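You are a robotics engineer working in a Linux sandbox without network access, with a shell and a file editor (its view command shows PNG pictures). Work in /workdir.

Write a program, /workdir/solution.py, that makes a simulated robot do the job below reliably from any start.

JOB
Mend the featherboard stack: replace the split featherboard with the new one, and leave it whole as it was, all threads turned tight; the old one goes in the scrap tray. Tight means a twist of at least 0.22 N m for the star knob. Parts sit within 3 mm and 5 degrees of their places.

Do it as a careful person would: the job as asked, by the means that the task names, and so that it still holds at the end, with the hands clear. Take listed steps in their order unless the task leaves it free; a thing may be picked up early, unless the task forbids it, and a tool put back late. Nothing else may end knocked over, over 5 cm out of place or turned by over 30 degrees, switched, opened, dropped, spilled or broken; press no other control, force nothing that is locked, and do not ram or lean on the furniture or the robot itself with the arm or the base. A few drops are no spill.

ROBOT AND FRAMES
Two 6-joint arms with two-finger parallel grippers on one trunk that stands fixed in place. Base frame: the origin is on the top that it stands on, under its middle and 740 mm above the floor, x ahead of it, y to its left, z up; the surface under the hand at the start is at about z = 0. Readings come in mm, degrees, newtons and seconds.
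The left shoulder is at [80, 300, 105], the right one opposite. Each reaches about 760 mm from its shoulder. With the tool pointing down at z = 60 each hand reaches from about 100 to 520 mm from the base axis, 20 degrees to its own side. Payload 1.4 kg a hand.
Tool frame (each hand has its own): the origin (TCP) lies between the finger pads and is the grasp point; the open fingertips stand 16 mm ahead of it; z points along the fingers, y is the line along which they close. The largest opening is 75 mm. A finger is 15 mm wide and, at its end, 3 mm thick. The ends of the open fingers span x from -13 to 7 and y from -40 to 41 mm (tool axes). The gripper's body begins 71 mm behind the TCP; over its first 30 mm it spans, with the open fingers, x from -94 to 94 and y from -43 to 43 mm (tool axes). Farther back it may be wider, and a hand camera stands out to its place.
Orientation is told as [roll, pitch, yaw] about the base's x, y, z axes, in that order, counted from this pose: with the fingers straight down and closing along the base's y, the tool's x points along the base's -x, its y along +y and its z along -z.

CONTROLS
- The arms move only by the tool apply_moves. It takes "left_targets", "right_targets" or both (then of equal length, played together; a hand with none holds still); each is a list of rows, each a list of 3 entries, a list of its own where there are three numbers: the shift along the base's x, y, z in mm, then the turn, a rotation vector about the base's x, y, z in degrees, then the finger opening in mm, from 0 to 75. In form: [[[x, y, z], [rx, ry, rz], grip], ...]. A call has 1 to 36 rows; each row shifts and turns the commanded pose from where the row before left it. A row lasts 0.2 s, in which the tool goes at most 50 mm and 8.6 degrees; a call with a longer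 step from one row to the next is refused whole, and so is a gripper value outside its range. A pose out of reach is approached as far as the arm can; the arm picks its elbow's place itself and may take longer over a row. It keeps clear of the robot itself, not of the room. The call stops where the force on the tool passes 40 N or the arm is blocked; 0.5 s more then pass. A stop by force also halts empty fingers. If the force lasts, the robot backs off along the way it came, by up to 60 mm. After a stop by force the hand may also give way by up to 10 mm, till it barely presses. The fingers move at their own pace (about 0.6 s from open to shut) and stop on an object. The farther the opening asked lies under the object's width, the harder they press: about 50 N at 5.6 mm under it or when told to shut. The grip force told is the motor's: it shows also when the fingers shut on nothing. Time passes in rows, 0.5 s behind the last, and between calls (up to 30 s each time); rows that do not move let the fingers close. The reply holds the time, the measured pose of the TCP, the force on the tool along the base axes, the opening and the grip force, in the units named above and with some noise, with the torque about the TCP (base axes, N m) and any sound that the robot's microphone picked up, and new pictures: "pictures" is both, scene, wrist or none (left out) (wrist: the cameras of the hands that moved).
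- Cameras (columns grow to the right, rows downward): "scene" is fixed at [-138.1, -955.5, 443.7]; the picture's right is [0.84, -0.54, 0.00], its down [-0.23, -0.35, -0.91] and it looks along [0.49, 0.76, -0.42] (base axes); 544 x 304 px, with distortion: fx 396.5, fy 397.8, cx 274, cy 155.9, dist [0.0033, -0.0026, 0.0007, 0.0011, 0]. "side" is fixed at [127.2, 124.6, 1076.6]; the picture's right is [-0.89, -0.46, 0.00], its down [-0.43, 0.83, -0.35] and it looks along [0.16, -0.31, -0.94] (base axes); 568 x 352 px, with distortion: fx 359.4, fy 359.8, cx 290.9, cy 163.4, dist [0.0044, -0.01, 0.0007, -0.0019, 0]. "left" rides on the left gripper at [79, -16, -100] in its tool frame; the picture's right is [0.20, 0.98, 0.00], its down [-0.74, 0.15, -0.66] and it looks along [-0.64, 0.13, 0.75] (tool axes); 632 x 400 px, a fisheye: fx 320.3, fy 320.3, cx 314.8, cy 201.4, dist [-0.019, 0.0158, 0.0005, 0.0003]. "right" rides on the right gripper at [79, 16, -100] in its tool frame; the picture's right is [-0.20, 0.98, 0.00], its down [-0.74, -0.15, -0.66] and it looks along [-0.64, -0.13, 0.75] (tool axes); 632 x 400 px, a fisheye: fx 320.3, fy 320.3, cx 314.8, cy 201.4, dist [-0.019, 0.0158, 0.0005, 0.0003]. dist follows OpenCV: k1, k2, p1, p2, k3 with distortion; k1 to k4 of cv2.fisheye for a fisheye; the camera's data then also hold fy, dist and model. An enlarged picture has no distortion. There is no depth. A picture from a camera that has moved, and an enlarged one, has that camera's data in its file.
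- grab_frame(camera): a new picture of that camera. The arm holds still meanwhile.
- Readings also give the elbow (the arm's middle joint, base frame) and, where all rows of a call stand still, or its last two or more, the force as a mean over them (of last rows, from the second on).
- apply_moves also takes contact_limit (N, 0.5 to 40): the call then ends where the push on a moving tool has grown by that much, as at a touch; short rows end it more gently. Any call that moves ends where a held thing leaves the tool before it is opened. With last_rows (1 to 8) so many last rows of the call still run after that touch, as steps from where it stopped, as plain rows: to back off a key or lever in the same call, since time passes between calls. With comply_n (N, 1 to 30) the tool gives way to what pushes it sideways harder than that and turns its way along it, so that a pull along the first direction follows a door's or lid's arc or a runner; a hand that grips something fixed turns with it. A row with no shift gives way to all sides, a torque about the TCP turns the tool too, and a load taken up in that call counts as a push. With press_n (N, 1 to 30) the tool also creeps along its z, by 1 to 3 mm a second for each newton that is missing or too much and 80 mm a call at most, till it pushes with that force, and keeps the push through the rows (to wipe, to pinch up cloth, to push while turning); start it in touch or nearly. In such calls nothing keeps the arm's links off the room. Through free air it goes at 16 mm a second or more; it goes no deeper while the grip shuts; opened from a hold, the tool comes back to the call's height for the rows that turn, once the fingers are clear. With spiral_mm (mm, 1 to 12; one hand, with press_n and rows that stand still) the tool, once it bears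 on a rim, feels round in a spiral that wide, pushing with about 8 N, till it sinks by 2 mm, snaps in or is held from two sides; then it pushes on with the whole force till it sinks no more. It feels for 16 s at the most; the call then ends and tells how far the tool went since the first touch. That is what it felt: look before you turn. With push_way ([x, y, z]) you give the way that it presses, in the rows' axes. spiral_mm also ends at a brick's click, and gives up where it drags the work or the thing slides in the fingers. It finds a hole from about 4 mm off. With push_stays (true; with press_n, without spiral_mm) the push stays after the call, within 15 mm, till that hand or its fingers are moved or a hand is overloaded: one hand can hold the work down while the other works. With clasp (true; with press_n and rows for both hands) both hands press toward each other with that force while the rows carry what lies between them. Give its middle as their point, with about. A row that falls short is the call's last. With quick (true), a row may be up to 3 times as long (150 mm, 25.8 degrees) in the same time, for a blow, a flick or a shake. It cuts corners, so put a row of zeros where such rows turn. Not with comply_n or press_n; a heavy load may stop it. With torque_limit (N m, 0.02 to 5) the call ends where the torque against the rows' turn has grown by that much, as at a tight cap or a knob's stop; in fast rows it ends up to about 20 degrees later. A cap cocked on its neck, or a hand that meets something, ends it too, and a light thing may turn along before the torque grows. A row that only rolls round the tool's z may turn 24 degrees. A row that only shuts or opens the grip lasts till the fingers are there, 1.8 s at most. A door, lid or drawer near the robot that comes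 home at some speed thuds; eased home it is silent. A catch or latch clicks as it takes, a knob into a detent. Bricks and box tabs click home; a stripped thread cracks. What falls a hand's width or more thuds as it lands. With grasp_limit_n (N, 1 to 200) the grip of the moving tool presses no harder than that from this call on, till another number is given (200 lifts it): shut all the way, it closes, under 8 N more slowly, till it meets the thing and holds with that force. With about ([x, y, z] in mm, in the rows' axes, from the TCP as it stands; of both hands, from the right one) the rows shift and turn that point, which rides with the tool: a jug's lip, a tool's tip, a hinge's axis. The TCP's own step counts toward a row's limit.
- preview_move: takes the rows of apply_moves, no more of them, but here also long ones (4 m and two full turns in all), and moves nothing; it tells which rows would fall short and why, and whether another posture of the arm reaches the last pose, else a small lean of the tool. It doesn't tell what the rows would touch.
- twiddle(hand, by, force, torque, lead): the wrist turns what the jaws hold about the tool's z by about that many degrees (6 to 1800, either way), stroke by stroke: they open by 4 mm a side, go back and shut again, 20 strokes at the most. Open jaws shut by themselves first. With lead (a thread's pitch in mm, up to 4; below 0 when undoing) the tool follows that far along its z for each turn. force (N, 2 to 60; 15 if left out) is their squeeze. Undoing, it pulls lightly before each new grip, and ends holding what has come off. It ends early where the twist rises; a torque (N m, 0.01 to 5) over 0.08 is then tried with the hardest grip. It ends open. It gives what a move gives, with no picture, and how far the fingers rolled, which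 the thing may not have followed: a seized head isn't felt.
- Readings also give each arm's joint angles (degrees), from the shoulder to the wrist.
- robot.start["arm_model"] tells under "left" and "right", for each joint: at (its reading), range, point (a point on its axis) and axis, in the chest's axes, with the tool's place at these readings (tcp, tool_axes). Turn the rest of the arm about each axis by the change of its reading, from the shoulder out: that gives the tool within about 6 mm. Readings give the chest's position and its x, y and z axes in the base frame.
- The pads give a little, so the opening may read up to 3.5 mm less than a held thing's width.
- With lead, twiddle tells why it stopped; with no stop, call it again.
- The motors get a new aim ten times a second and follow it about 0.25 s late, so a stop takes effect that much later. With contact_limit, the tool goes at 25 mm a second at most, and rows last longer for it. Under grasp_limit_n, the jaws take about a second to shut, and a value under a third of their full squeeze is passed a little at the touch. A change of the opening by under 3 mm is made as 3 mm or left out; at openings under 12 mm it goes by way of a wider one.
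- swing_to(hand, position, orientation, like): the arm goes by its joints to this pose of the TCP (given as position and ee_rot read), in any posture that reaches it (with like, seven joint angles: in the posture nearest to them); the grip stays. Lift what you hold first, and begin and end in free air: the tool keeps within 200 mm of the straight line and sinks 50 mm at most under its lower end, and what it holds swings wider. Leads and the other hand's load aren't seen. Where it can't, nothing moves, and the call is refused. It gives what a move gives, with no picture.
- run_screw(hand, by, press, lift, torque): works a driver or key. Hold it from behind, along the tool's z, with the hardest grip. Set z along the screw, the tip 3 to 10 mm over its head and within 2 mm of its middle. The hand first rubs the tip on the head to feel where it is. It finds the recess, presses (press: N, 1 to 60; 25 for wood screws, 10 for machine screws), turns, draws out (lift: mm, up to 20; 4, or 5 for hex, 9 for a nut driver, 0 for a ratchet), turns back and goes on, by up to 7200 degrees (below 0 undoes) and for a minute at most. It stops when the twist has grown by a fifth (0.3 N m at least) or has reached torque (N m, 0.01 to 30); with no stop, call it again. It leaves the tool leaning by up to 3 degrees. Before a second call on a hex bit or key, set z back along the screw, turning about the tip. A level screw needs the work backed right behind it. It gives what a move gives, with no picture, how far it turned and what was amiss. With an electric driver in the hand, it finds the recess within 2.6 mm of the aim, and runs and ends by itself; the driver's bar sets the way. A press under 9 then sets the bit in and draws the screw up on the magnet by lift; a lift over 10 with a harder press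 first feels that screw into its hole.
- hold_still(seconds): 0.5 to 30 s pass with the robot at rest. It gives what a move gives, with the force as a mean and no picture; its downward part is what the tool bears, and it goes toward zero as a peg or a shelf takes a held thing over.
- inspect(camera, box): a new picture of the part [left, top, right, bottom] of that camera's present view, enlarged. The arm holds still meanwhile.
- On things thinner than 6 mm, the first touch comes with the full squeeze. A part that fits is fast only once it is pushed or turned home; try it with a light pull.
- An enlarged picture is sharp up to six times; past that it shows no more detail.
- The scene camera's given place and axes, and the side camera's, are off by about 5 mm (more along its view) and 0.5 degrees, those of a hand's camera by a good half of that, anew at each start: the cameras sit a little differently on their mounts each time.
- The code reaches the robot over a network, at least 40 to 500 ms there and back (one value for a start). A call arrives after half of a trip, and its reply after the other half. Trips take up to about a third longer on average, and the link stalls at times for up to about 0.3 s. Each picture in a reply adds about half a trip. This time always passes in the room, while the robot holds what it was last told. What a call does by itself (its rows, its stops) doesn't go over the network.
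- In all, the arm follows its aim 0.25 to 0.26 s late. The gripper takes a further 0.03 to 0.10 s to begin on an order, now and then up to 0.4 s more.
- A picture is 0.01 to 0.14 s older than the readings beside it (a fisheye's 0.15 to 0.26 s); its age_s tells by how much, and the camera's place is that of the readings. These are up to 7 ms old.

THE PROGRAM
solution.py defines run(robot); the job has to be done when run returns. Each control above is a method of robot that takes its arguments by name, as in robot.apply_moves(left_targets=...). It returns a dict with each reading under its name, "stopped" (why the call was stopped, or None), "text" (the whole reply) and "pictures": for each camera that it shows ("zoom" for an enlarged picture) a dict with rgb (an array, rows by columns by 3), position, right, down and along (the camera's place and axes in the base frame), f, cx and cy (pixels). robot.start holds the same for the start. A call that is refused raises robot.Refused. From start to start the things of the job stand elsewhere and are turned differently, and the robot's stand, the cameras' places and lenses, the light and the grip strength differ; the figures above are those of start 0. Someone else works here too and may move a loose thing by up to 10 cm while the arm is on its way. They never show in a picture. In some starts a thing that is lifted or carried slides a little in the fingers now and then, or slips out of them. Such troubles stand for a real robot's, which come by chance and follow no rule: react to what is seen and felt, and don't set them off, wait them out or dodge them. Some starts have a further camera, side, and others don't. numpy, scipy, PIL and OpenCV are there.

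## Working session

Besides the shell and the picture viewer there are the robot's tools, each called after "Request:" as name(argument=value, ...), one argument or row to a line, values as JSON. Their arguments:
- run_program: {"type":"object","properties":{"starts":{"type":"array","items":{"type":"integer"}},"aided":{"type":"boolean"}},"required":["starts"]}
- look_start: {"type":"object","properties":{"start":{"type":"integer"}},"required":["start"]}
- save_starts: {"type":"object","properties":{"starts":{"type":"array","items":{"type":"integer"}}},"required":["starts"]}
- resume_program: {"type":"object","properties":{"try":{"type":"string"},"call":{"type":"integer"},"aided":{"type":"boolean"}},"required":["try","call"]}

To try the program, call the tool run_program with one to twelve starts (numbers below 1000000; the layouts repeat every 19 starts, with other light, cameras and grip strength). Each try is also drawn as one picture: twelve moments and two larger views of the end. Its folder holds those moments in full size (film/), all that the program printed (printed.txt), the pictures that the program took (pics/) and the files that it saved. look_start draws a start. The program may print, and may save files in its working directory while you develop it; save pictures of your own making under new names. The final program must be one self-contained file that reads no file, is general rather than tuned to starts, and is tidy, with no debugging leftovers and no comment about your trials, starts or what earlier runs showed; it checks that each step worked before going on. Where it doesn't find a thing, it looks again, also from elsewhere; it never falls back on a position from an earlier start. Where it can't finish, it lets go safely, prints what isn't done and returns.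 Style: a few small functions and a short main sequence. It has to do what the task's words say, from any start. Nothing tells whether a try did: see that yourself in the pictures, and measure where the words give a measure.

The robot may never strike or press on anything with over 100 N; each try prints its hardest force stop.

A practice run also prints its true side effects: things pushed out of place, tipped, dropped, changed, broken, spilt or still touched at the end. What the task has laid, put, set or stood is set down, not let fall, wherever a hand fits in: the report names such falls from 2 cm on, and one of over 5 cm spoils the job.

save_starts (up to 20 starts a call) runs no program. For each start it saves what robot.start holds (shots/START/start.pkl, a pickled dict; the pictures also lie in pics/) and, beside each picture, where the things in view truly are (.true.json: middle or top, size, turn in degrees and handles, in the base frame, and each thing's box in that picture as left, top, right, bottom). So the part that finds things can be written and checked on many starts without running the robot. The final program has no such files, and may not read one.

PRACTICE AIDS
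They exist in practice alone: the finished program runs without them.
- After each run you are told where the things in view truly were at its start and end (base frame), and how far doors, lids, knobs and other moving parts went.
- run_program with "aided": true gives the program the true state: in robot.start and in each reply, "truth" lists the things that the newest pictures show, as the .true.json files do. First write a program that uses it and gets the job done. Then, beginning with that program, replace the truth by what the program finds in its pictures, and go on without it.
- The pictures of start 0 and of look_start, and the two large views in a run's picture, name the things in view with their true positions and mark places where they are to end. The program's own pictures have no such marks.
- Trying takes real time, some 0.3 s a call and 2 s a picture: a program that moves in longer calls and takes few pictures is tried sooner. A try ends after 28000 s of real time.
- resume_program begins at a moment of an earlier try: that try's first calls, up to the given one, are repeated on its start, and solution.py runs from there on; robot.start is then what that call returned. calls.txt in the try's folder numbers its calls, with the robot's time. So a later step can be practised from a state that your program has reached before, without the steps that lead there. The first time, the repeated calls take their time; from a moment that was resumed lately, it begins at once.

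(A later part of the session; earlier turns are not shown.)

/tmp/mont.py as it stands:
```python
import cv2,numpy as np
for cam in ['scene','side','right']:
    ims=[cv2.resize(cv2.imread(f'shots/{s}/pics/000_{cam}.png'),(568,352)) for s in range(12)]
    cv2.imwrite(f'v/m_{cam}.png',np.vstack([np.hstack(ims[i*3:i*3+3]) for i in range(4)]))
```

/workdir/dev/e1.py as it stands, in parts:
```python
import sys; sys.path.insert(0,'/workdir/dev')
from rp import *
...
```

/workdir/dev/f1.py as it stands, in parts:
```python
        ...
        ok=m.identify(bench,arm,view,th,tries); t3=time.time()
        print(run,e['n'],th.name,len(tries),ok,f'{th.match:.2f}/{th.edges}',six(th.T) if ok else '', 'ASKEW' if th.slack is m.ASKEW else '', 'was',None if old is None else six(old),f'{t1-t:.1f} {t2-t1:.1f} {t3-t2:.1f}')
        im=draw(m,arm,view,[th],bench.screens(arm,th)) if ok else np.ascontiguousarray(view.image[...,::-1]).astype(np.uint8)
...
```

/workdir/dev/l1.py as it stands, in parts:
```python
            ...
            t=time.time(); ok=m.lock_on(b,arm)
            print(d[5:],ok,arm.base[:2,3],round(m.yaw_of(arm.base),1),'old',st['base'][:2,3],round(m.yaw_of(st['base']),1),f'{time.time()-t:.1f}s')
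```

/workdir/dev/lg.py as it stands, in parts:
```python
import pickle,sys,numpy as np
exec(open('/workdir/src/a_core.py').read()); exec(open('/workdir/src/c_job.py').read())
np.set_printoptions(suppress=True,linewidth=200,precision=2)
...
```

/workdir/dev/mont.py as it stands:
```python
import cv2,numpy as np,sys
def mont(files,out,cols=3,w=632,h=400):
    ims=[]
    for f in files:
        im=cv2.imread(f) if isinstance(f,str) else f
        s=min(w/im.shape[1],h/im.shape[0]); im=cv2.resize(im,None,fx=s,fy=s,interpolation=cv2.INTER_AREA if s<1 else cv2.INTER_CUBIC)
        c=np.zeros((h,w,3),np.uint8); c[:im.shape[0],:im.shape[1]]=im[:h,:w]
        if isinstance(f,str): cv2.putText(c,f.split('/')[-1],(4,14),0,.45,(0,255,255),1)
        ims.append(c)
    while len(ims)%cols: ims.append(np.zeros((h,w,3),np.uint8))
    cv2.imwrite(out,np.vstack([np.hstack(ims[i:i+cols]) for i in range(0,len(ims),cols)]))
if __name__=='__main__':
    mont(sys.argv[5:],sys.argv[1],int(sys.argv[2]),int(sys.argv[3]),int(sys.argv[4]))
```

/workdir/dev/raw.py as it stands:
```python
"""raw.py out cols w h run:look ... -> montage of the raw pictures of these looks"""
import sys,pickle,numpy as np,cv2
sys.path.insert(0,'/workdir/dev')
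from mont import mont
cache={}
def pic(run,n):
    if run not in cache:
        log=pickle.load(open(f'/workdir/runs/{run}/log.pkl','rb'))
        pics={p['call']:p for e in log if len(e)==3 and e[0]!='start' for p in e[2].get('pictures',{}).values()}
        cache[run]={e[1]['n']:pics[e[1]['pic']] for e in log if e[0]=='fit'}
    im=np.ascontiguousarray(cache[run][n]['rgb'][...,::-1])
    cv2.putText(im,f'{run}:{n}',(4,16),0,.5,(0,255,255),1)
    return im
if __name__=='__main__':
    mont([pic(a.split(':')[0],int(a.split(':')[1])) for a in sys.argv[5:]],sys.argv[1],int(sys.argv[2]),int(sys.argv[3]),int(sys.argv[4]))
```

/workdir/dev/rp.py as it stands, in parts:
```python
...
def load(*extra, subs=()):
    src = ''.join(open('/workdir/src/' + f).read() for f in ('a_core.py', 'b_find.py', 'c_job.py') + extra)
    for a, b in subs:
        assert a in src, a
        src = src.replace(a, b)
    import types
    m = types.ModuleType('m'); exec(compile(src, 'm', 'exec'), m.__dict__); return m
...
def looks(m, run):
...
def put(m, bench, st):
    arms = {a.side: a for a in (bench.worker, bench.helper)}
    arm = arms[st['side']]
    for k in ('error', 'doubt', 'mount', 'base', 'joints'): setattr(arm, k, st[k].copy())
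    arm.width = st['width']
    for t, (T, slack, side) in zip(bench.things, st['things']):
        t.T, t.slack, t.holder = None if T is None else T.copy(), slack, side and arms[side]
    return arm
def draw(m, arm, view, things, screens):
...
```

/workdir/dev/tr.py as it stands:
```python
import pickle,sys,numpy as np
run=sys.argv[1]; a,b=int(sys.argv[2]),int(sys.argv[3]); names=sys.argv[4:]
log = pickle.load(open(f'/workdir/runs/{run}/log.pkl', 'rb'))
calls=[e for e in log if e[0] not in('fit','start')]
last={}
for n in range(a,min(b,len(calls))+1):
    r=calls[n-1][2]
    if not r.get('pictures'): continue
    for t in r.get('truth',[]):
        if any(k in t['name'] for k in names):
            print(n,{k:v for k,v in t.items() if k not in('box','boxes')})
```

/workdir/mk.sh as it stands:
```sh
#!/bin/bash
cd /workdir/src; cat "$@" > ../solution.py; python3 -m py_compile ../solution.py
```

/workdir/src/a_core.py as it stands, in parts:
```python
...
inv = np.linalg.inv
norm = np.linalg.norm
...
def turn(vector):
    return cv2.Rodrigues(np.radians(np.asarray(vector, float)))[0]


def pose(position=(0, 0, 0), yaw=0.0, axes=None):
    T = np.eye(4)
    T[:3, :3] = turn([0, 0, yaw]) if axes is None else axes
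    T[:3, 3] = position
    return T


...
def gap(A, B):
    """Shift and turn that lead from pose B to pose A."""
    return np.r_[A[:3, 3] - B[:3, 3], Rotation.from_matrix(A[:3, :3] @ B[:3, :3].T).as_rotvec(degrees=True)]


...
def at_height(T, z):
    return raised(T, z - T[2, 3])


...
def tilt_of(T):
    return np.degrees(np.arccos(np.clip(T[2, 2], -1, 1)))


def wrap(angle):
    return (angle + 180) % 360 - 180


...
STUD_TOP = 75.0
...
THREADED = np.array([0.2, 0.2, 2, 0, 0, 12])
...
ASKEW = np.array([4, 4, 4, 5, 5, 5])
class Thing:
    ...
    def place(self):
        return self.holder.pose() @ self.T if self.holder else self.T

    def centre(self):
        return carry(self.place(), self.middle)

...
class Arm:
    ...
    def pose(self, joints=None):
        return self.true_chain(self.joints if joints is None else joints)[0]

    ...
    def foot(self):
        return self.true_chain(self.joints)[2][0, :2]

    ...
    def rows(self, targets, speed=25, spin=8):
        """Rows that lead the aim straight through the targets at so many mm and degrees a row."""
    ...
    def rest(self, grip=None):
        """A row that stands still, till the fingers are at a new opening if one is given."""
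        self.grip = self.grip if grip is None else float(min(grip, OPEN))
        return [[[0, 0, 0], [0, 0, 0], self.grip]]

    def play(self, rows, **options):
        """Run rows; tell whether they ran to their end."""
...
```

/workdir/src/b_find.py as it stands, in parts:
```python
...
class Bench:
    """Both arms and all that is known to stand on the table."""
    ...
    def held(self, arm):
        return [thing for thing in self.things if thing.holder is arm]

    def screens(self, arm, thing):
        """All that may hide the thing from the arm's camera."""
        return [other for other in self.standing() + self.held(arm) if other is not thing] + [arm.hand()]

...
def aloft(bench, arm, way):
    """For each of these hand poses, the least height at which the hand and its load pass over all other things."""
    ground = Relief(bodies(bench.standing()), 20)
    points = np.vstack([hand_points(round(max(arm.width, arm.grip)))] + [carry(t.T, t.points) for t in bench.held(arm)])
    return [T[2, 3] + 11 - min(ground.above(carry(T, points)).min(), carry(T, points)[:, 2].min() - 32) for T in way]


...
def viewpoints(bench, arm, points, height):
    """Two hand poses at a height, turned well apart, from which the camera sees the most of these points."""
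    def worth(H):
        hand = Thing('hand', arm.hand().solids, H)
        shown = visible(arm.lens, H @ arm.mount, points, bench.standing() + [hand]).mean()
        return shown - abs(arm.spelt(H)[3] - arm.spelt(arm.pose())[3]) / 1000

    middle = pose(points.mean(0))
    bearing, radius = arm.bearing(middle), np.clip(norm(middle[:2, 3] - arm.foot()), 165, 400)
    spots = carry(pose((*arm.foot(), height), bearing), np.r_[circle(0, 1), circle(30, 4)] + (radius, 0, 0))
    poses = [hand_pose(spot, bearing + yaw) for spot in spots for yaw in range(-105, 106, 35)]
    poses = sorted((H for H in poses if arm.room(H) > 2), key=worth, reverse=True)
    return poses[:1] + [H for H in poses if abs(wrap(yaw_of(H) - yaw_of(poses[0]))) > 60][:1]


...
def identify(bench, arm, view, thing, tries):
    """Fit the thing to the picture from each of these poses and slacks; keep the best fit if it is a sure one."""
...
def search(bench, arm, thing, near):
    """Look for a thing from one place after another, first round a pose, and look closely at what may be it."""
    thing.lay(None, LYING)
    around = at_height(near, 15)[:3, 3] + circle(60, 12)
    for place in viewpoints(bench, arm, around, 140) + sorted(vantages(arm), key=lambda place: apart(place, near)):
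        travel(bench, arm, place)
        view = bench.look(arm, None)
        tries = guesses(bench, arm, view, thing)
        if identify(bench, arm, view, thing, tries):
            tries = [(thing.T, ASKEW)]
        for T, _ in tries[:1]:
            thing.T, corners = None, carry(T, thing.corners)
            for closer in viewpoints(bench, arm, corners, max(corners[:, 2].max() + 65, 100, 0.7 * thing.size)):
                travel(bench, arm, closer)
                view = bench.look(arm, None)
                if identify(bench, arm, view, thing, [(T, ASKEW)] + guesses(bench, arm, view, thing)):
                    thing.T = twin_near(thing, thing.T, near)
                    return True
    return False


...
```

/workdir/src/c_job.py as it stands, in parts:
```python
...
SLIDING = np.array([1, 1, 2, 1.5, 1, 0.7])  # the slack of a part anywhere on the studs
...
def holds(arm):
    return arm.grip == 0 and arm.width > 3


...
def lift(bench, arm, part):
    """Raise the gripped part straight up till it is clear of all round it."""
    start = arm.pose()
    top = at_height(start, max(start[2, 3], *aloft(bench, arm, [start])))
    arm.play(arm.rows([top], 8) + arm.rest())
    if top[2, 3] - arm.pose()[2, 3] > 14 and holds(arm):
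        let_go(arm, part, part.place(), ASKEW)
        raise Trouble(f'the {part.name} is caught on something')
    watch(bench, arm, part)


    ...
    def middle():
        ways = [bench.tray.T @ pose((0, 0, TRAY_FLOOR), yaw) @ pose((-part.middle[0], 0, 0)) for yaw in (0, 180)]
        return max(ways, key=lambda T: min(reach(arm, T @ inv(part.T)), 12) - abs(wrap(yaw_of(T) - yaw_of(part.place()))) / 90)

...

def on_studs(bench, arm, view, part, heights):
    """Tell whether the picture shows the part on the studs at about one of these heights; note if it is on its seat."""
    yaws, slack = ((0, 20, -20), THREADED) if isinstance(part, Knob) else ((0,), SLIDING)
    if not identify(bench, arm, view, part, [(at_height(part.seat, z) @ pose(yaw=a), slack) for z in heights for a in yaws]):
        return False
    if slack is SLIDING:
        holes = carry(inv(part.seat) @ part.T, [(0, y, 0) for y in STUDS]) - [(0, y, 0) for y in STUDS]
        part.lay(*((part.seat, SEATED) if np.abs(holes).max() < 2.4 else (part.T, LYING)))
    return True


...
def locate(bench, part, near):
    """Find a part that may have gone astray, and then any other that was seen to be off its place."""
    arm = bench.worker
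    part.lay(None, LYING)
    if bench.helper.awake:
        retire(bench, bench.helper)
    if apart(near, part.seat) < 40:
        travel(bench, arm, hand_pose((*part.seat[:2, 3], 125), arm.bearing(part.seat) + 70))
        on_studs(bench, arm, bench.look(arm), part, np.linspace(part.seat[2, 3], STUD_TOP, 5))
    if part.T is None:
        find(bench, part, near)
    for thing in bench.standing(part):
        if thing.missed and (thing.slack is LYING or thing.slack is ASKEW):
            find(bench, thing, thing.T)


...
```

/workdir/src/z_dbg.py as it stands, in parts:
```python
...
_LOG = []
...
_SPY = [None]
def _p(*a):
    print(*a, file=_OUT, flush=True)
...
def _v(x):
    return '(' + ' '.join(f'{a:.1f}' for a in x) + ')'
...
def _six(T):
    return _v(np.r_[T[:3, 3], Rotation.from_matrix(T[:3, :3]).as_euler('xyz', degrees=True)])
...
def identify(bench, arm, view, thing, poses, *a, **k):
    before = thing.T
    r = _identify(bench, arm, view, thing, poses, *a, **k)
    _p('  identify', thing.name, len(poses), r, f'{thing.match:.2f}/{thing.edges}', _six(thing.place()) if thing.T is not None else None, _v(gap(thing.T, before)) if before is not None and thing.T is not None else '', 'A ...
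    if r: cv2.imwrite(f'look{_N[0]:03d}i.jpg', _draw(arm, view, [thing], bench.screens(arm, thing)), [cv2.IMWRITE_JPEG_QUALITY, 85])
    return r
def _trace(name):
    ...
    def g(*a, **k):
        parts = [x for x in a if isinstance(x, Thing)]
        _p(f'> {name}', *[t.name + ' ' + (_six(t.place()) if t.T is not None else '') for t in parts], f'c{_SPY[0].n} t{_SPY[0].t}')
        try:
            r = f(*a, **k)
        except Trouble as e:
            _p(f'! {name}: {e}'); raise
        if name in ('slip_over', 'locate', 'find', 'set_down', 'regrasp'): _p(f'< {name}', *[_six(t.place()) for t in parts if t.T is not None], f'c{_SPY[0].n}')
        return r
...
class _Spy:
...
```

```bash
cd /workdir; python3 - <<'E'
import re
p='src/b_find.py'; s=open(p).read()
s=s.replace('''    """Two hand poses at a height, turned well apart, from which the camera sees the most of these points."""''','''    """Two hand poses at about a height, turned well apart, from which the camera sees the most of these points."""''')
s=s.replace('''    middle = pose(points.mean(0))
    bearing, radius = arm.bearing(middle), np.clip(norm(middle[:2, 3] - arm.foot()), 165, 400)
''','''    middle, height = pose(points.mean(0)), np.clip(height, 100, 145)
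    bearing, radius = arm.bearing(middle), np.clip(norm(middle[:2, 3] - arm.foot()), 165, 600 - 2 * height)
''')
s=s.replace("max(corners[:, 2].max() + 65, 100, 0.7 * thing.size)","max(corners[:, 2].max() + 65, 0.7 * thing.size)")
open(p,'w').write(s)
E
grep -v "^  look" runs/025_start32/dbg.txt | cut -c1-200 | sed -n 1,200p
```

```text
> survey c0 t0
> find scrap tray  c11 t16.6
  identify scrap tray 2 True 0.86/77 (-5.4 -290.0 0.0 0.0 -0.0 0.3)  
  identify scrap tray 3 True 0.95/95 (-5.5 -290.1 0.0 0.0 0.0 -179.9)  
< find (-5.5 -290.1 0.0 0.0 0.0 -179.9) c15
> find new featherboard  c15 t24.7
  identify new featherboard 9 False 0.00/0 None  
  identify new featherboard 13 True 0.90/185 (-138.4 200.4 0.0 0.0 -0.0 -102.5)  
< find (-138.4 200.4 0.0 0.0 -0.0 -102.5) c19
CHECKPOINT survey 19
> take_apart c19 t37.0
> unscrew star knob (-0.0 -40.0 60.0 0.0 0.0 0.2) c19 t37.0
> park star knob (-2.3 -40.1 84.8 0.1 0.7 -6.9) c87 t181.0
> set_down star knob (-59.9 -130.4 26.8 0.1 0.4 -0.3) c88 t183.9
< set_down (-60.0 -130.4 0.0 0.0 0.0 -0.6) c94
CHECKPOINT star knob 94
> unscrew star knob (0.0 40.0 59.5 0.0 0.0 -0.5) c94 t190.2
> park star knob (-2.0 40.5 84.5 -0.4 0.7 -4.9) c162 t331.8
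> set_down star knob (-149.8 59.6 25.9 0.2 0.2 -0.4) c163 t335.0
< set_down (-149.8 59.7 0.0 0.0 0.0 0.2) c169
CHECKPOINT star knob 169
> pick clamp bar (0.0 -0.1 52.0 0.0 0.0 0.1) c169 t341.1
> park clamp bar (-0.1 -0.0 81.9 0.0 0.3 0.2) c180 t357.2
> set_down clamp bar (-141.6 -80.5 25.0 -0.2 0.5 -0.2) c181 t360.6
< set_down (-139.2 -81.6 0.0 0.0 0.0 -0.2) c187
CHECKPOINT clamp bar 187
> pick red featherboard (0.2 0.1 38.0 0.0 0.0 0.1) c187 t366.5
> park red featherboard (-1.8 -0.1 80.7 -0.1 0.5 -0.1) c199 t380.8
> set_down red featherboard (-1.3 199.1 22.8 -0.0 0.4 29.8) c200 t384.5
< set_down (0.1 201.8 0.0 0.0 0.0 30.1) c206
CHECKPOINT red featherboard 206
> pick spacer (-0.4 -0.0 20.0 0.0 0.0 -0.2) c206 t390.7
> park spacer (-1.8 0.1 81.4 -0.1 1.0 0.1) c217 t404.1
> set_down spacer (-81.8 -19.9 24.8 -0.1 0.6 0.2) c218 t406.7
< set_down (-79.4 -20.3 0.0 0.0 0.0 -0.2) c224
CHECKPOINT spacer 224
> pick split featherboard (0.2 0.2 6.0 0.0 0.0 -0.2) c224 t412.7
  call 234 apply_moves STOPPED: stopped in row 11 (right hand): the held thing left the tool; the commanded pose is now the measured one
! pick: the split featherboard slipped out
> recover split featherboard (-0.5 -0.5 84.4 0.0 0.3 0.2) c234 t426.6
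> locate split featherboard  c237 t430.4
> on_studs split featherboard  c239 t436.2
  identify split featherboard 5 False 0.00/0 None  
> find split featherboard  c239 t436.2
  identify split featherboard 14 False 0.00/0 None  
  identify split featherboard 14 False 0.00/0 None  
  identify split featherboard 10 False 0.00/0 None  
  identify split featherboard 9 False 0.00/0 None  
  identify split featherboard 10 False 0.00/0 None  
  identify split featherboard 10 False 0.00/0 None  
  identify split featherboard 9 False 0.00/0 None  
  identify split featherboard 4 False 0.00/0 None  
  identify split featherboard 10 False 0.00/0 None  
  identify split featherboard 0 False 0.00/0 None  
  identify split featherboard 13 False 0.00/0 None  
  identify split featherboard 3 False 0.00/0 None  
  identify split featherboard 10 False 0.00/0 None  
  identify split featherboard 16 False 0.00/0 None  
  identify split featherboard 9 False 0.00/0 None  
  identify split featherboard 15 False 0.00/0 None  
  identify split featherboard 15 False 0.00/0 None  
  identify split featherboard 12 False 0.00/0 None  
  identify split featherboard 11 False 0.00/0 None  
  identify split featherboard 1 False 0.00/0 None  
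  identify split featherboard 14 False 0.00/0 None  
  identify split featherboard 8 False 0.00/0 None  
  identify split featherboard 14 False 0.00/0 None  
  identify split featherboard 15 False 0.00/0 None  
  identify split featherboard 10 False 0.00/0 None  
  identify split featherboard 10 False 0.00/0 None  
  identify split featherboard 17 False 0.00/0 None  
  identify split featherboard 1 False 0.00/0 None  
  identify split featherboard 10 False 0.00/0 None  
  identify split featherboard 16 False 0.00/0 None  
  identify split featherboard 2 False 0.00/0 None  
  identify split featherboard 14 True 0.72/74 (-25.2 -7.7 29.8 -178.2 13.7 -5.0)  ASKEW
< find (-25.2 -7.7 29.8 -178.2 13.7 -5.0) c303
< locate (-25.2 -7.7 29.8 -178.2 13.7 -5.0) c303
> regrasp split featherboard (-25.2 -7.7 29.8 -178.2 13.7 -5.0) c303 t625.4
> pick split featherboard (-25.2 -7.7 29.8 -178.2 13.7 -5.0) c303 t625.4
! pick: the split featherboard is not where it should be
! regrasp: the split featherboard is not where it should be
> recover split featherboard (-25.2 -7.7 29.8 -178.2 13.7 -5.0) c305 t657.7
> locate split featherboard  c308 t661.5
> on_studs split featherboard  c310 t667.9
  identify split featherboard 5 False 0.00/0 None  
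> find split featherboard  c310 t667.9
  identify split featherboard 9 False 0.00/0 None  
  identify split featherboard 13 False 0.00/0 None  
  identify split featherboard 14 False 0.00/0 None  
  identify split featherboard 13 False 0.00/0 None  
  identify split featherboard 7 False 0.00/0 None  
  identify split featherboard 10 False 0.00/0 None  
  identify split featherboard 16 False 0.00/0 None  
  identify split featherboard 10 False 0.00/0 None  
  identify split featherboard 10 False 0.00/0 None  
  identify split featherboard 0 False 0.00/0 None  
  identify split featherboard 17 False 0.00/0 None  
  identify split featherboard 1 False 0.00/0 None  
  identify split featherboard 13 False 0.00/0 None  
  identify split featherboard 15 False 0.00/0 None  
  identify split featherboard 1 False 0.00/0 None  
  identify split featherboard 11 False 0.00/0 None  
  identify split featherboard 8 False 0.00/0 None  
  identify split featherboard 10 False 0.00/0 None  
  identify split featherboard 10 False 0.00/0 None  
  identify split featherboard 16 False 0.00/0 None  
  identify split featherboard 17 False 0.00/0 None  
  identify split featherboard 14 False 0.00/0 None  
  identify split featherboard 5 False 0.00/0 None  
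  identify split featherboard 6 False 0.00/0 None  
  identify split featherboard 10 False 0.00/0 None  
  identify split featherboard 2 False 0.00/0 None  
  identify split featherboard 17 False 0.00/0 None  
  identify split featherboard 10 False 0.00/0 None  
  identify split featherboard 13 False 0.00/0 None  
  identify split featherboard 15 False 0.00/0 None  
  identify split featherboard 4 False 0.00/0 None  
  identify split featherboard 15 False 0.00/0 None  
  identify split featherboard 16 False 0.00/0 None  
  identify split featherboard 4 False 0.00/0 None  
  identify split featherboard 10 False 0.00/0 None  
  identify split featherboard 10 False 0.00/0 None  
  identify split featherboard 11 False 0.00/0 None  
  identify split featherboard 11 True 0.62/71 (-0.7 -25.1 26.9 -172.4 -3.3 -178.5)  ASKEW
< find (-0.7 -25.1 26.9 -172.4 -3.3 -178.5) c386
< locate (-0.7 -25.1 26.9 -172.4 -3.3 -178.5) c386
> regrasp split featherboard (-0.7 -25.1 26.9 -172.4 -3.3 -178.5) c386 t901.6
> pick split featherboard (-0.7 -25.1 26.9 -172.4 -3.3 -178.5) c386 t901.6
! pick: the split featherboard is not where it should be
! regrasp: the split featherboard is not where it should be
> recover split featherboard (-0.7 -25.1 26.9 -172.4 -3.3 -178.5) c388 t938.5
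> locate split featherboard  c391 t942.3
> on_studs split featherboard  c393 t944.3
  identify split featherboard 5 True 0.81/160 (-1.4 -0.3 7.9 -0.1 -0.7 -0.3)  
< locate (0.0 0.0 6.0 0.0 0.0 0.0) c393
> pick split featherboard (0.0 0.0 6.0 0.0 0.0 0.0) c393 t944.3
> scrap split featherboard (-1.4 0.6 80.5 -0.1 0.8 -0.1) c405 t962.9
> set_down split featherboard (-13.1 -290.7 41.6 -0.2 0.2 0.1) c408 t968.9
< set_down (-13.7 -290.5 4.0 -0.0 -0.0 0.2) c414
CHECKPOINT apart 414
> pick new featherboard (-138.7 201.8 0.0 0.0 -0.0 -103.1) c414 t975.5
> stack new featherboard (-139.5 197.9 38.4 -0.3 -0.1 -102.4) c428 t995.9
> slip_over new featherboard (-139.5 197.9 38.4 -0.3 -0.1 -102.4) c428 t995.9
< slip_over (-0.5 0.6 68.0 0.1 -0.3 -0.1) c436
> on_studs new featherboard (0.1 0.7 6.0 0.0 0.0 -0.3) c441 t1019.3
  identify new featherboard 1 True 0.91/150 (0.1 0.8 6.2 0.1 -0.0 -0.4) (0.0 0.1 0.2 0.1 -0.0 -0.0) 
CHECKPOINT new featherboard 441
> pick spacer (-80.2 -20.6 0.0 0.0 0.0 0.1) c441 t1019.3
> stack spacer (-80.4 -19.8 40.9 0.0 0.3 -0.0) c451 t1030.8
> slip_over spacer (-80.4 -19.8 40.9 0.0 0.3 -0.0) c451 t1030.8
< slip_over (-0.0 0.5 66.6 0.0 0.1 0.0) c458
> on_studs spacer (-0.7 0.6 20.0 0.0 0.0 -0.1) c464 t1048.5
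  identify spacer 1 True 0.99/138 (-0.7 0.6 19.9 0.0 -0.1 -0.1) (0.0 -0.0 -0.1 0.0 -0.1 -0.0) 
CHECKPOINT spacer 464
> pick red featherboard (0.6 201.9 0.0 0.0 0.0 29.7) c464 t1048.5
> stack red featherboard (-0.0 198.4 35.9 -0.2 0.7 29.9) c474 t1065.0
> slip_over red featherboard (-0.0 198.4 35.9 -0.2 0.7 29.9) c474 t1065.0
< slip_over (-0.1 -0.6 67.5 0.1 0.0 -0.0) c483
> on_studs red featherboard (0.1 -0.4 38.0 0.0 0.0 -0.2) c488 t1083.3
  identify red featherboard 1 True 0.94/155 (0.1 -0.6 38.5 -0.2 0.2 -0.2) (-0.0 -0.2 0.5 -0.2 0.2 0.0) 
CHECKPOINT red featherboard 488
> pick clamp bar (-139.5 -82.2 0.0 0.0 0.0 -0.1) c488 t1083.3
> stack clamp bar (-139.6 -81.4 40.5 0.1 -0.1 -0.3) c498 t1097.7
> slip_over clamp bar (-139.6 -81.4 40.5 0.1 -0.1 -0.3) c498 t1097.7
< slip_over (0.2 0.1 67.6 0.1 0.0 -0.1) c504
> on_studs clamp bar (0.4 -0.0 52.0 0.0 0.0 0.0) c509 t1112.5
  identify clamp bar 1 True 0.99/126 (0.5 0.2 53.0 0.5 0.3 -0.1) (0.1 0.3 1.0 0.5 0.3 -0.1) 
CHECKPOINT clamp bar 509
> pick star knob (-60.0 -130.9 0.0 0.0 -0.0 -0.8) c509 t1112.5
! pick: the star knob is not where it should be
> recover star knob (-60.0 -130.9 0.0 0.0 -0.0 -0.8) c511 t1116.0
> locate star knob  c514 t1120.2
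> find star knob  c514 t1120.2
  identify star knob 15 True 0.84/68 (19.3 -166.5 8.0 -0.0 -57.0 -59.6)  
  identify star knob 16 True 0.97/80 (11.4 -152.2 -0.3 0.4 0.1 -119.3)  ASKEW
< find (11.4 -152.2 -0.3 -0.1 -0.3 0.7) c518
< locate (11.4 -152.2 -0.3 -0.1 -0.3 0.7) c518
> pick star knob (11.4 -152.2 -0.3 -0.1 -0.3 0.7) c518 t1128.2
> screw_on star knob (10.4 -150.1 38.8 1.4 0.9 -1.0) c529 t1142.0
> slip_over star knob (10.4 -150.1 38.8 1.4 0.9 -1.0) c529 t1142.0
< slip_over (0.3 -40.5 67.7 0.1 0.2 -177.9) c536
  tighten True 0.67 z 60.0 c608
> on_studs star knob (-0.0 -40.0 59.7 0.0 0.0 -155.3) c611 t1323.3
  identify star knob 3 True 0.84/85 (-0.0 -40.0 59.8 0.0 0.0 25.0) (-0.0 0.0 0.0 -0.0 -0.0 -179.8) 
CHECKPOINT knob 611
> pick star knob (-150.2 60.2 0.0 0.0 0.0 -0.1) c611 t1323.3
> screw_on star knob (-148.0 60.1 40.7 -0.2 0.1 -0.8) c624 t1338.0
> slip_over star knob (-148.0 60.1 40.7 -0.2 0.1 -0.8) c624 t1338.0
< slip_over (0.4 40.1 68.5 0.2 -0.1 17.0) c632
  tighten True 0.59 z 61.1 c701
> on_studs star knob (-0.0 40.0 59.8 0.0 0.0 42.5) c704 t1512.3
  identify star knob 3 True 0.80/86 (-0.0 40.0 59.8 0.0 0.0 -17.2) (-0.0 0.0 -0.0 0.0 0.0 -59.7) 
CHECKPOINT knob 704
> retighten star knob (-0.2 -39.9 59.8 0.0 0.0 25.0) c704 t1512.3
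  tighten True 0.55 z 59.8 c712
> on_studs star knob (-0.1 -39.9 59.9 0.0 0.0 22.0) c715 t1525.3
  identify star knob 3 True 0.73/89 (-0.0 -40.0 60.0 0.0 0.0 22.0) (0.0 -0.1 0.2 0.0 0.0 -0.0) 
> clear_hands c715 t1525.3
```

```bash
cd /workdir; grep -n "c239\|c310\|c393\|c241\|c243" runs/025_start32/dbg.txt | cut -c1-200; python3 dev/tr.py 025_start32 234 242 split | cut -c1-200
```

```text
79:  look 38 c239 r (0.4 0.3 124.0 78.9 -0.1 0.1) moved (0.1 0.8 -0.4) [st 0.67/600] [new 0.92/100] [sp 0.95/81] [red 0.80/55 (-0.2 -1.0 0.0 0.0)]
80:> on_studs split featherboard  c239 t436.2
82:> find split featherboard  c239 t436.2
83:  look 39 c241 r (3.3 -27.7 140.7 44.9 -0.4 -0.3) moved (0.4 1.4 0.3) [st 0.66/698] [tray 1.00/25 (0.6 3.3 0.0 -0.2)] [new 0.90/189] [sp 0.97/95] [red 0.98/214] [knob 0.96/54 (-0.8 1.3 0.0 0.1)]
85:  look 40 c243 r (6.4 39.3 124.2 11.1 0.1 0.0) moved (0.8 -2.0 -0.4) [st 0.60/748] [tray 0.81/59 (0.0 -2.5 0.0 -0.1)] [sp 1.00/15] [red 0.97/218] [knob 0.99/86]
156:  look 72 c310 r (-1.6 -2.6 125.2 78.7 -0.1 0.5) moved (-1.8 -0.7 -0.4) [st 0.64/647] [sp 0.96/82 (0.9 1.2 0.0 -0.4)] [red 0.93/168]
157:> on_studs split featherboard  c310 t667.9
159:> find split featherboard  c310 t667.9
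245:  look 112 c393 r (-0.6 -0.3 123.6 79.8 0.6 -0.0) moved (-0.0 -0.1 -0.2) [st 0.76/633] [sp 0.95/82] [red 0.94/159 (0.1 1.3 0.0 -0.4)]
246:> on_studs split featherboard  c393 t944.3
248:< locate (0.0 0.0 6.0 0.0 0.0 0.0) c393
249:> pick split featherboard (0.0 0.0 6.0 0.0 0.0 0.0) c393 t944.3
239 {'name': 'split featherboard', 'centre': [359.0, -250.0, 58.0], 'size': [130.0, 58.0, 14.0], 'yaw': -90.0, 'tilt': 8, 'foot_top_z': [42.0, 74.0]}
241 {'name': 'split featherboard', 'centre': [359.0, -250.0, 58.0], 'size': [130.0, 58.0, 14.0], 'yaw': -90.0, 'tilt': 8, 'foot_top_z': [42.0, 74.0]}
```

```bash
cd /workdir; python3 dev/raw.py v/a.png 3 520 400 025_start32:38 025_start32:39 025_start32:40 025_start32:41 025_start32:72 025_start32:112; python3 dev/tr.py 025_start32 300 395 split | cut -c1-200 | awk '{k=$0; sub(/^[0-9]+ /,"",k); if(k!=p) print; p=k}'
```

```text
301 {'name': 'split featherboard', 'centre': [359.0, -250.0, 58.0], 'size': [130.0, 58.0, 14.0], 'yaw': -90.0, 'tilt': 8, 'foot_top_z': [42.0, 74.0]}
305 {'name': 'split featherboard', 'centre': [359.0, -250.0, 57.0], 'size': [130.0, 58.0, 14.0], 'yaw': -90.0, 'tilt': 8, 'foot_top_z': [42.0, 73.0]}
310 {'name': 'split featherboard', 'centre': [359.0, -250.0, 59.0], 'size': [130.0, 58.0, 14.0], 'yaw': -90.0, 'tilt': 6, 'foot_top_z': [44.0, 73.0]}
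388 {'name': 'split featherboard', 'centre': [358.0, -249.0, 13.0], 'size': [130.0, 58.0, 14.0], 'yaw': -90.0, 'tilt': 0, 'foot_top_z': [6.0, 20.0]}
```

View /workdir/v/a.png

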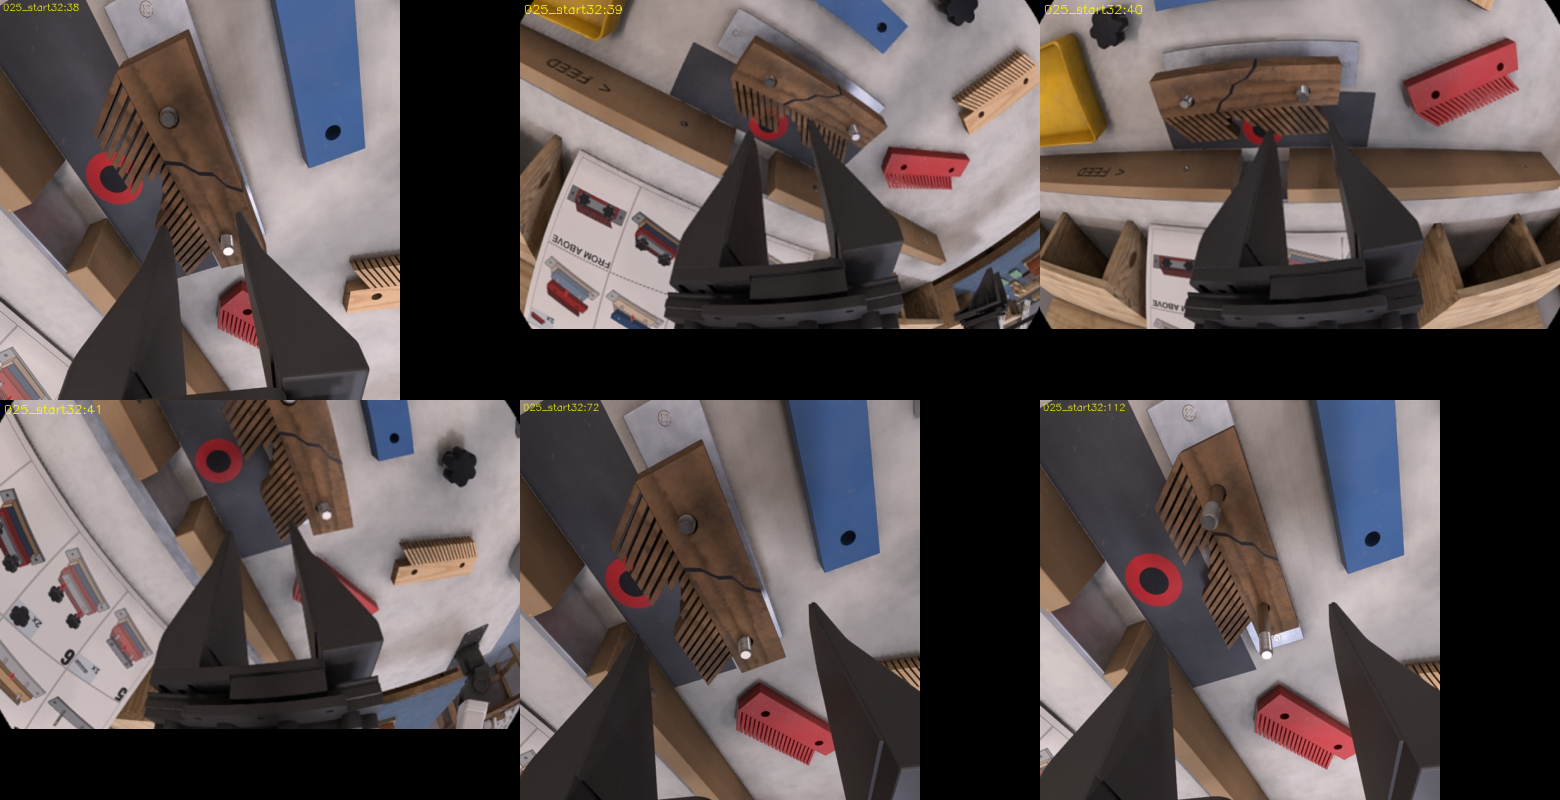

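```bash
cd /workdir; python3 - <<'E'
p='src/c_job.py'; s=open(p).read()
s=s.replace('''    yaws, slack = ((0, 20, -20), THREADED) if isinstance(part, Knob) else ((0,), SLIDING)
    if not identify(bench, arm, view, part, [(at_height(part.seat, z) @ pose(yaw=a), slack) for z in heights for a in yaws]):
        return False
''','''    twist, slack = ((0, 0, 20), THREADED) if isinstance(part, Knob) else ((6, 0, 0), SLIDING)
    tries = [(at_height(part.seat, z) @ pose(axes=turn(k * np.array(twist))), slack) for z in heights for k in (0, 1, -1)]
    if not identify(bench, arm, view, part, tries):
        return False
''')
s=s.replace("np.linspace(part.seat[2, 3], STUD_TOP, 5))","np.arange(part.seat[2, 3], STUD_TOP + 4, 7))")
s=s.replace('''    """Raise the gripped part straight up till it is clear of all round it."""
    start = arm.pose()
    top = at_height(start, max(start[2, 3], *aloft(bench, arm, [start])))
    arm.play(arm.rows([top], 8) + arm.rest())
''','''    """Raise the gripped part straight up till it is clear of all round it; square it first if it is cocked on the studs."""
    start, square = arm.pose(), at_height(part.seat, part.place()[2, 3])
    if np.abs(gap(part.place(), square)[[0, 1, 5]]).max() < 4 and 3 < tilt_of(part.place()) < 15:
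        start = square @ inv(part.T)
    top = at_height(start, max(start[2, 3], *aloft(bench, arm, [start])))
    arm.play(arm.rows([start, top], 8) + arm.rest())
''')
open(p,'w').write(s)
E
cat > dev/o1.py <<'E'
"""on_studs on logged looks: run:look:thing"""
import sys,time; sys.path.insert(0,'/workdir/dev')
from rp import *
from mont import mont
m=load()
np.set_printoptions(suppress=True,precision=1)
def six(T): return np.r_[T[:3,3],m.Rotation.from_matrix(T[:3,:3]).as_euler('xyz',degrees=True)]
ims=[]; want={}
for a in sys.argv[1:]:
    r,n,k=a.split(':'); want.setdefault(r,{}).setdefault(int(n),[]).append(int(k))
for run in want:
  for bench,e,view in looks(m,run):
    for k in want[run].get(e['n'],[]):
        arm=put(m,bench,e['post']); th=bench.things[k]; th.T=None; th.holder=None
        t=time.time(); ok=m.on_studs(bench,arm,view,th,np.arange(th.seat[2,3],m.STUD_TOP+4,7))
        print(run,e['n'],th.name,ok,f'{th.match:.2f}/{th.edges}',six(th.T) if ok else '',f'{time.time()-t:.1f}')
        ims.append(draw(m,arm,view,[th],bench.screens(arm,th)) if ok else np.ascontiguousarray(view.image[...,::-1]).astype(np.uint8))
mont(ims,'v/a.png',4,395,395)
E
python3 dev/o1.py 025_start32:38:2 025_start32:72:2 025_start32:112:2
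```

```text
025_start32 38 split featherboard True 0.67/107 [ 1.  -0.5 51.4 -6.1  0.3 -0.1] 2.7
025_start32 72 split featherboard True 0.73/135 [ 0.1 -0.9 53.4 -6.1 -1.   0.3] 2.9
025_start32 112 split featherboard True 0.83/160 [-1.6 -0.4  8.9 -1.  -0.4 -0.4] 2.9
```

```bash
cd /workdir; python3 - <<'E'
p='src/c_job.py'; s=open(p).read()
s=s.replace("def on_studs(bench, arm, view, part, heights):","def on_studs(bench, arm, view, part, heights, rolls=(0,)):")
s=s.replace('''    twist, slack = ((0, 0, 20), THREADED) if isinstance(part, Knob) else ((6, 0, 0), SLIDING)
    tries = [(at_height(part.seat, z) @ pose(axes=turn(k * np.array(twist))), slack) for z in heights for k in (0, 1, -1)]
    if not identify(bench, arm, view, part, tries):
        return False
''','''    turns, slack = ([(0, 0, a) for a in (0, 20, -20)], THREADED) if isinstance(part, Knob) else ([(a, 0, 0) for a in rolls], SLIDING)
    if not identify(bench, arm, view, part, [(at_height(part.seat, z) @ pose(axes=turn(a)), slack) for z in heights for a in turns]):
        return False
''')
s=s.replace("np.arange(part.seat[2, 3], STUD_TOP + 4, 7))","np.arange(part.seat[2, 3], STUD_TOP + 4, 7), (0, 6, -6))")
open(p,'w').write(s)
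E
cat > src/y_drop.py <<'E'


# ======== forced drops (practice only)
_DROP = dict(bench=None, budget=None, count={}, rng=None, P=0.6, MAX=2, SEED=0, ONLY=None, RANGE=(25, 250))
_binit = Bench.__init__
def _bi(self, robot):
    _binit(self, robot); _DROP['bench'] = self
    _DROP['rng'] = np.random.default_rng([_DROP['SEED'], int(abs(sum(robot.start['right_position']) * 1000 + sum(robot.start['left_position']) * 10))])
Bench.__init__ = _bi
_hold = hold
def hold(arm, part, grasps):
    _hold(arm, part, grasps)
    rng = _DROP['rng']; key = _DROP.get('move')
    _DROP['budget'] = None
    if rng.random() < _DROP['P'] and _DROP['count'].get(key, 0) < _DROP['MAX'] and (_DROP['ONLY'] is None or part.name in _DROP['ONLY']):
        _DROP['budget'] = rng.uniform(*_DROP['RANGE'])
_move = move
def move(bench, part, deliver, done):
    _DROP['move'] = _DROP.get('move', 0) + 1
    _move(bench, part, deliver, done)
_getattr = _Spy.__getattr__
def _ga(self, name):
    call = _getattr(self, name)
    if name != 'apply_moves': return call
    def moves(**kw):
        side = 'right' if 'right_targets' in kw else 'left'
        bench = _DROP['bench']; arm = bench.worker if side == 'right' else bench.helper
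        rows = kw[side + '_targets']
        if _DROP['budget'] is None or not bench.held(arm) or not holds(arm):
            return call(**kw)
        way = np.cumsum([norm(r[0]) for r in rows])
        if way[-1] < _DROP['budget']:
            _DROP['budget'] -= way[-1]
            return call(**kw)
        k = min(int(np.argmax(way >= _DROP['budget'])), 32)
        _DROP['budget'] = None; _DROP['count'][_DROP.get('move')] = _DROP['count'].get(_DROP.get('move'), 0) + 1
        w = float(min(arm.width + 9, 75)); still = [[0, 0, 0], [0, 0, 0]]
        call(**{side + '_targets': rows[:k] + [[r[0], r[1], w] for r in rows[k:k + 2]] + [still + [w]] * 2})
        r = dict(call(**{side + '_targets': [still + [0.0]]}))
        _p('  FORCED DROP', bench.held(arm)[0].name, f'c{self.n}', 'width', r[side + '_width'])
        r['stopped'] = 'forced drop'
        return r
    return moves
_Spy.__getattr__ = _ga
E
cat >> src/z_dbg.py <<'E'
_NAMES = {'spacer': 'spacer block'}
def _truth(thing):
    """the true pose of the nearest thing of that name in the newest picture, in the station's frame"""
    out = []
    for e in _LOG[::-1]:
        if len(e) == 3 and e[2].get('truth'):
            y0 = next((t['centre'][1] for t in _LOG[0][2].get('truth', []) if t['name'] == 'spacer block' and 'centre' in t), 0)
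            out = [f"({t['centre'][0] - 350:.0f} {t['centre'][1] - y0:.0f} {t['centre'][2]:.0f} yaw {wrap(t.get('yaw', 0) + 90):.0f} tilt {t.get('tilt', 0)})" for t in e[2]['truth'] if t['name'] == _NAMES.get(thing.name, thing.name) and 'centre' in t]
            break
    return ' '.join(out)
E
python3 - <<'E'
p='/workdir/src/z_dbg.py'; s=open(p).read()
s=s.replace("""_p(f'< {name}', *[_six(t.place()) for t in parts if t.T is not None], f'c{_SPY[0].n}')""","""_p(f'< {name}', *[_six(t.place()) + ' mid ' + _v(t.centre()) + f' tilt {tilt_of(t.place()):.0f} TRUE ' + _truth(t) for t in parts if t.T is not None], f'c{_SPY[0].n}')""")
s=s.replace("'ASKEW' * (thing.slack is ASKEW))","'ASKEW' * (thing.slack is ASKEW), '' if r else 'TRUE ' + _truth(thing))")
open(p,'w').write(s)
import pickle
log=pickle.load(open('/workdir/runs/025_start32/log.pkl','rb'))
print(log[0][2]['truth'][:4])
E
./mk.sh a_core.py b_find.py c_job.py z_dbg.py y_drop.py
```

```text
[{'name': 'new featherboard', 'centre': [211.0, -59.0, 7.0], 'size': [130.0, 58.0, 14.0], 'yaw': 168.0, 'tilt': 0, 'foot_top_z': [0.0, 14.0]}, {'name': 'spacer block', 'centre': [350.0, -250.0, 29.0], 'size': [116.0, 36.0, 18.0], 'yaw': -90.0, 'tilt': 0, 'foot_top_z': [20.0, 38.0]}, {'name': 'red featherboard', 'centre': [359.0, -250.0, 45.0], 'size': [130.0, 58.0, 14.0], 'yaw': -90.0, 'tilt': 0, 'foot_top_z': [38.0, 52.0]}, {'name': 'clamp bar', 'centre': [350.0, -250.0, 56.0], 'size': [112.0, 24.0, 8.0], 'yaw': -90.0, 'tilt': 0, 'foot_top_z': [52.0, 60.0]}]
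```

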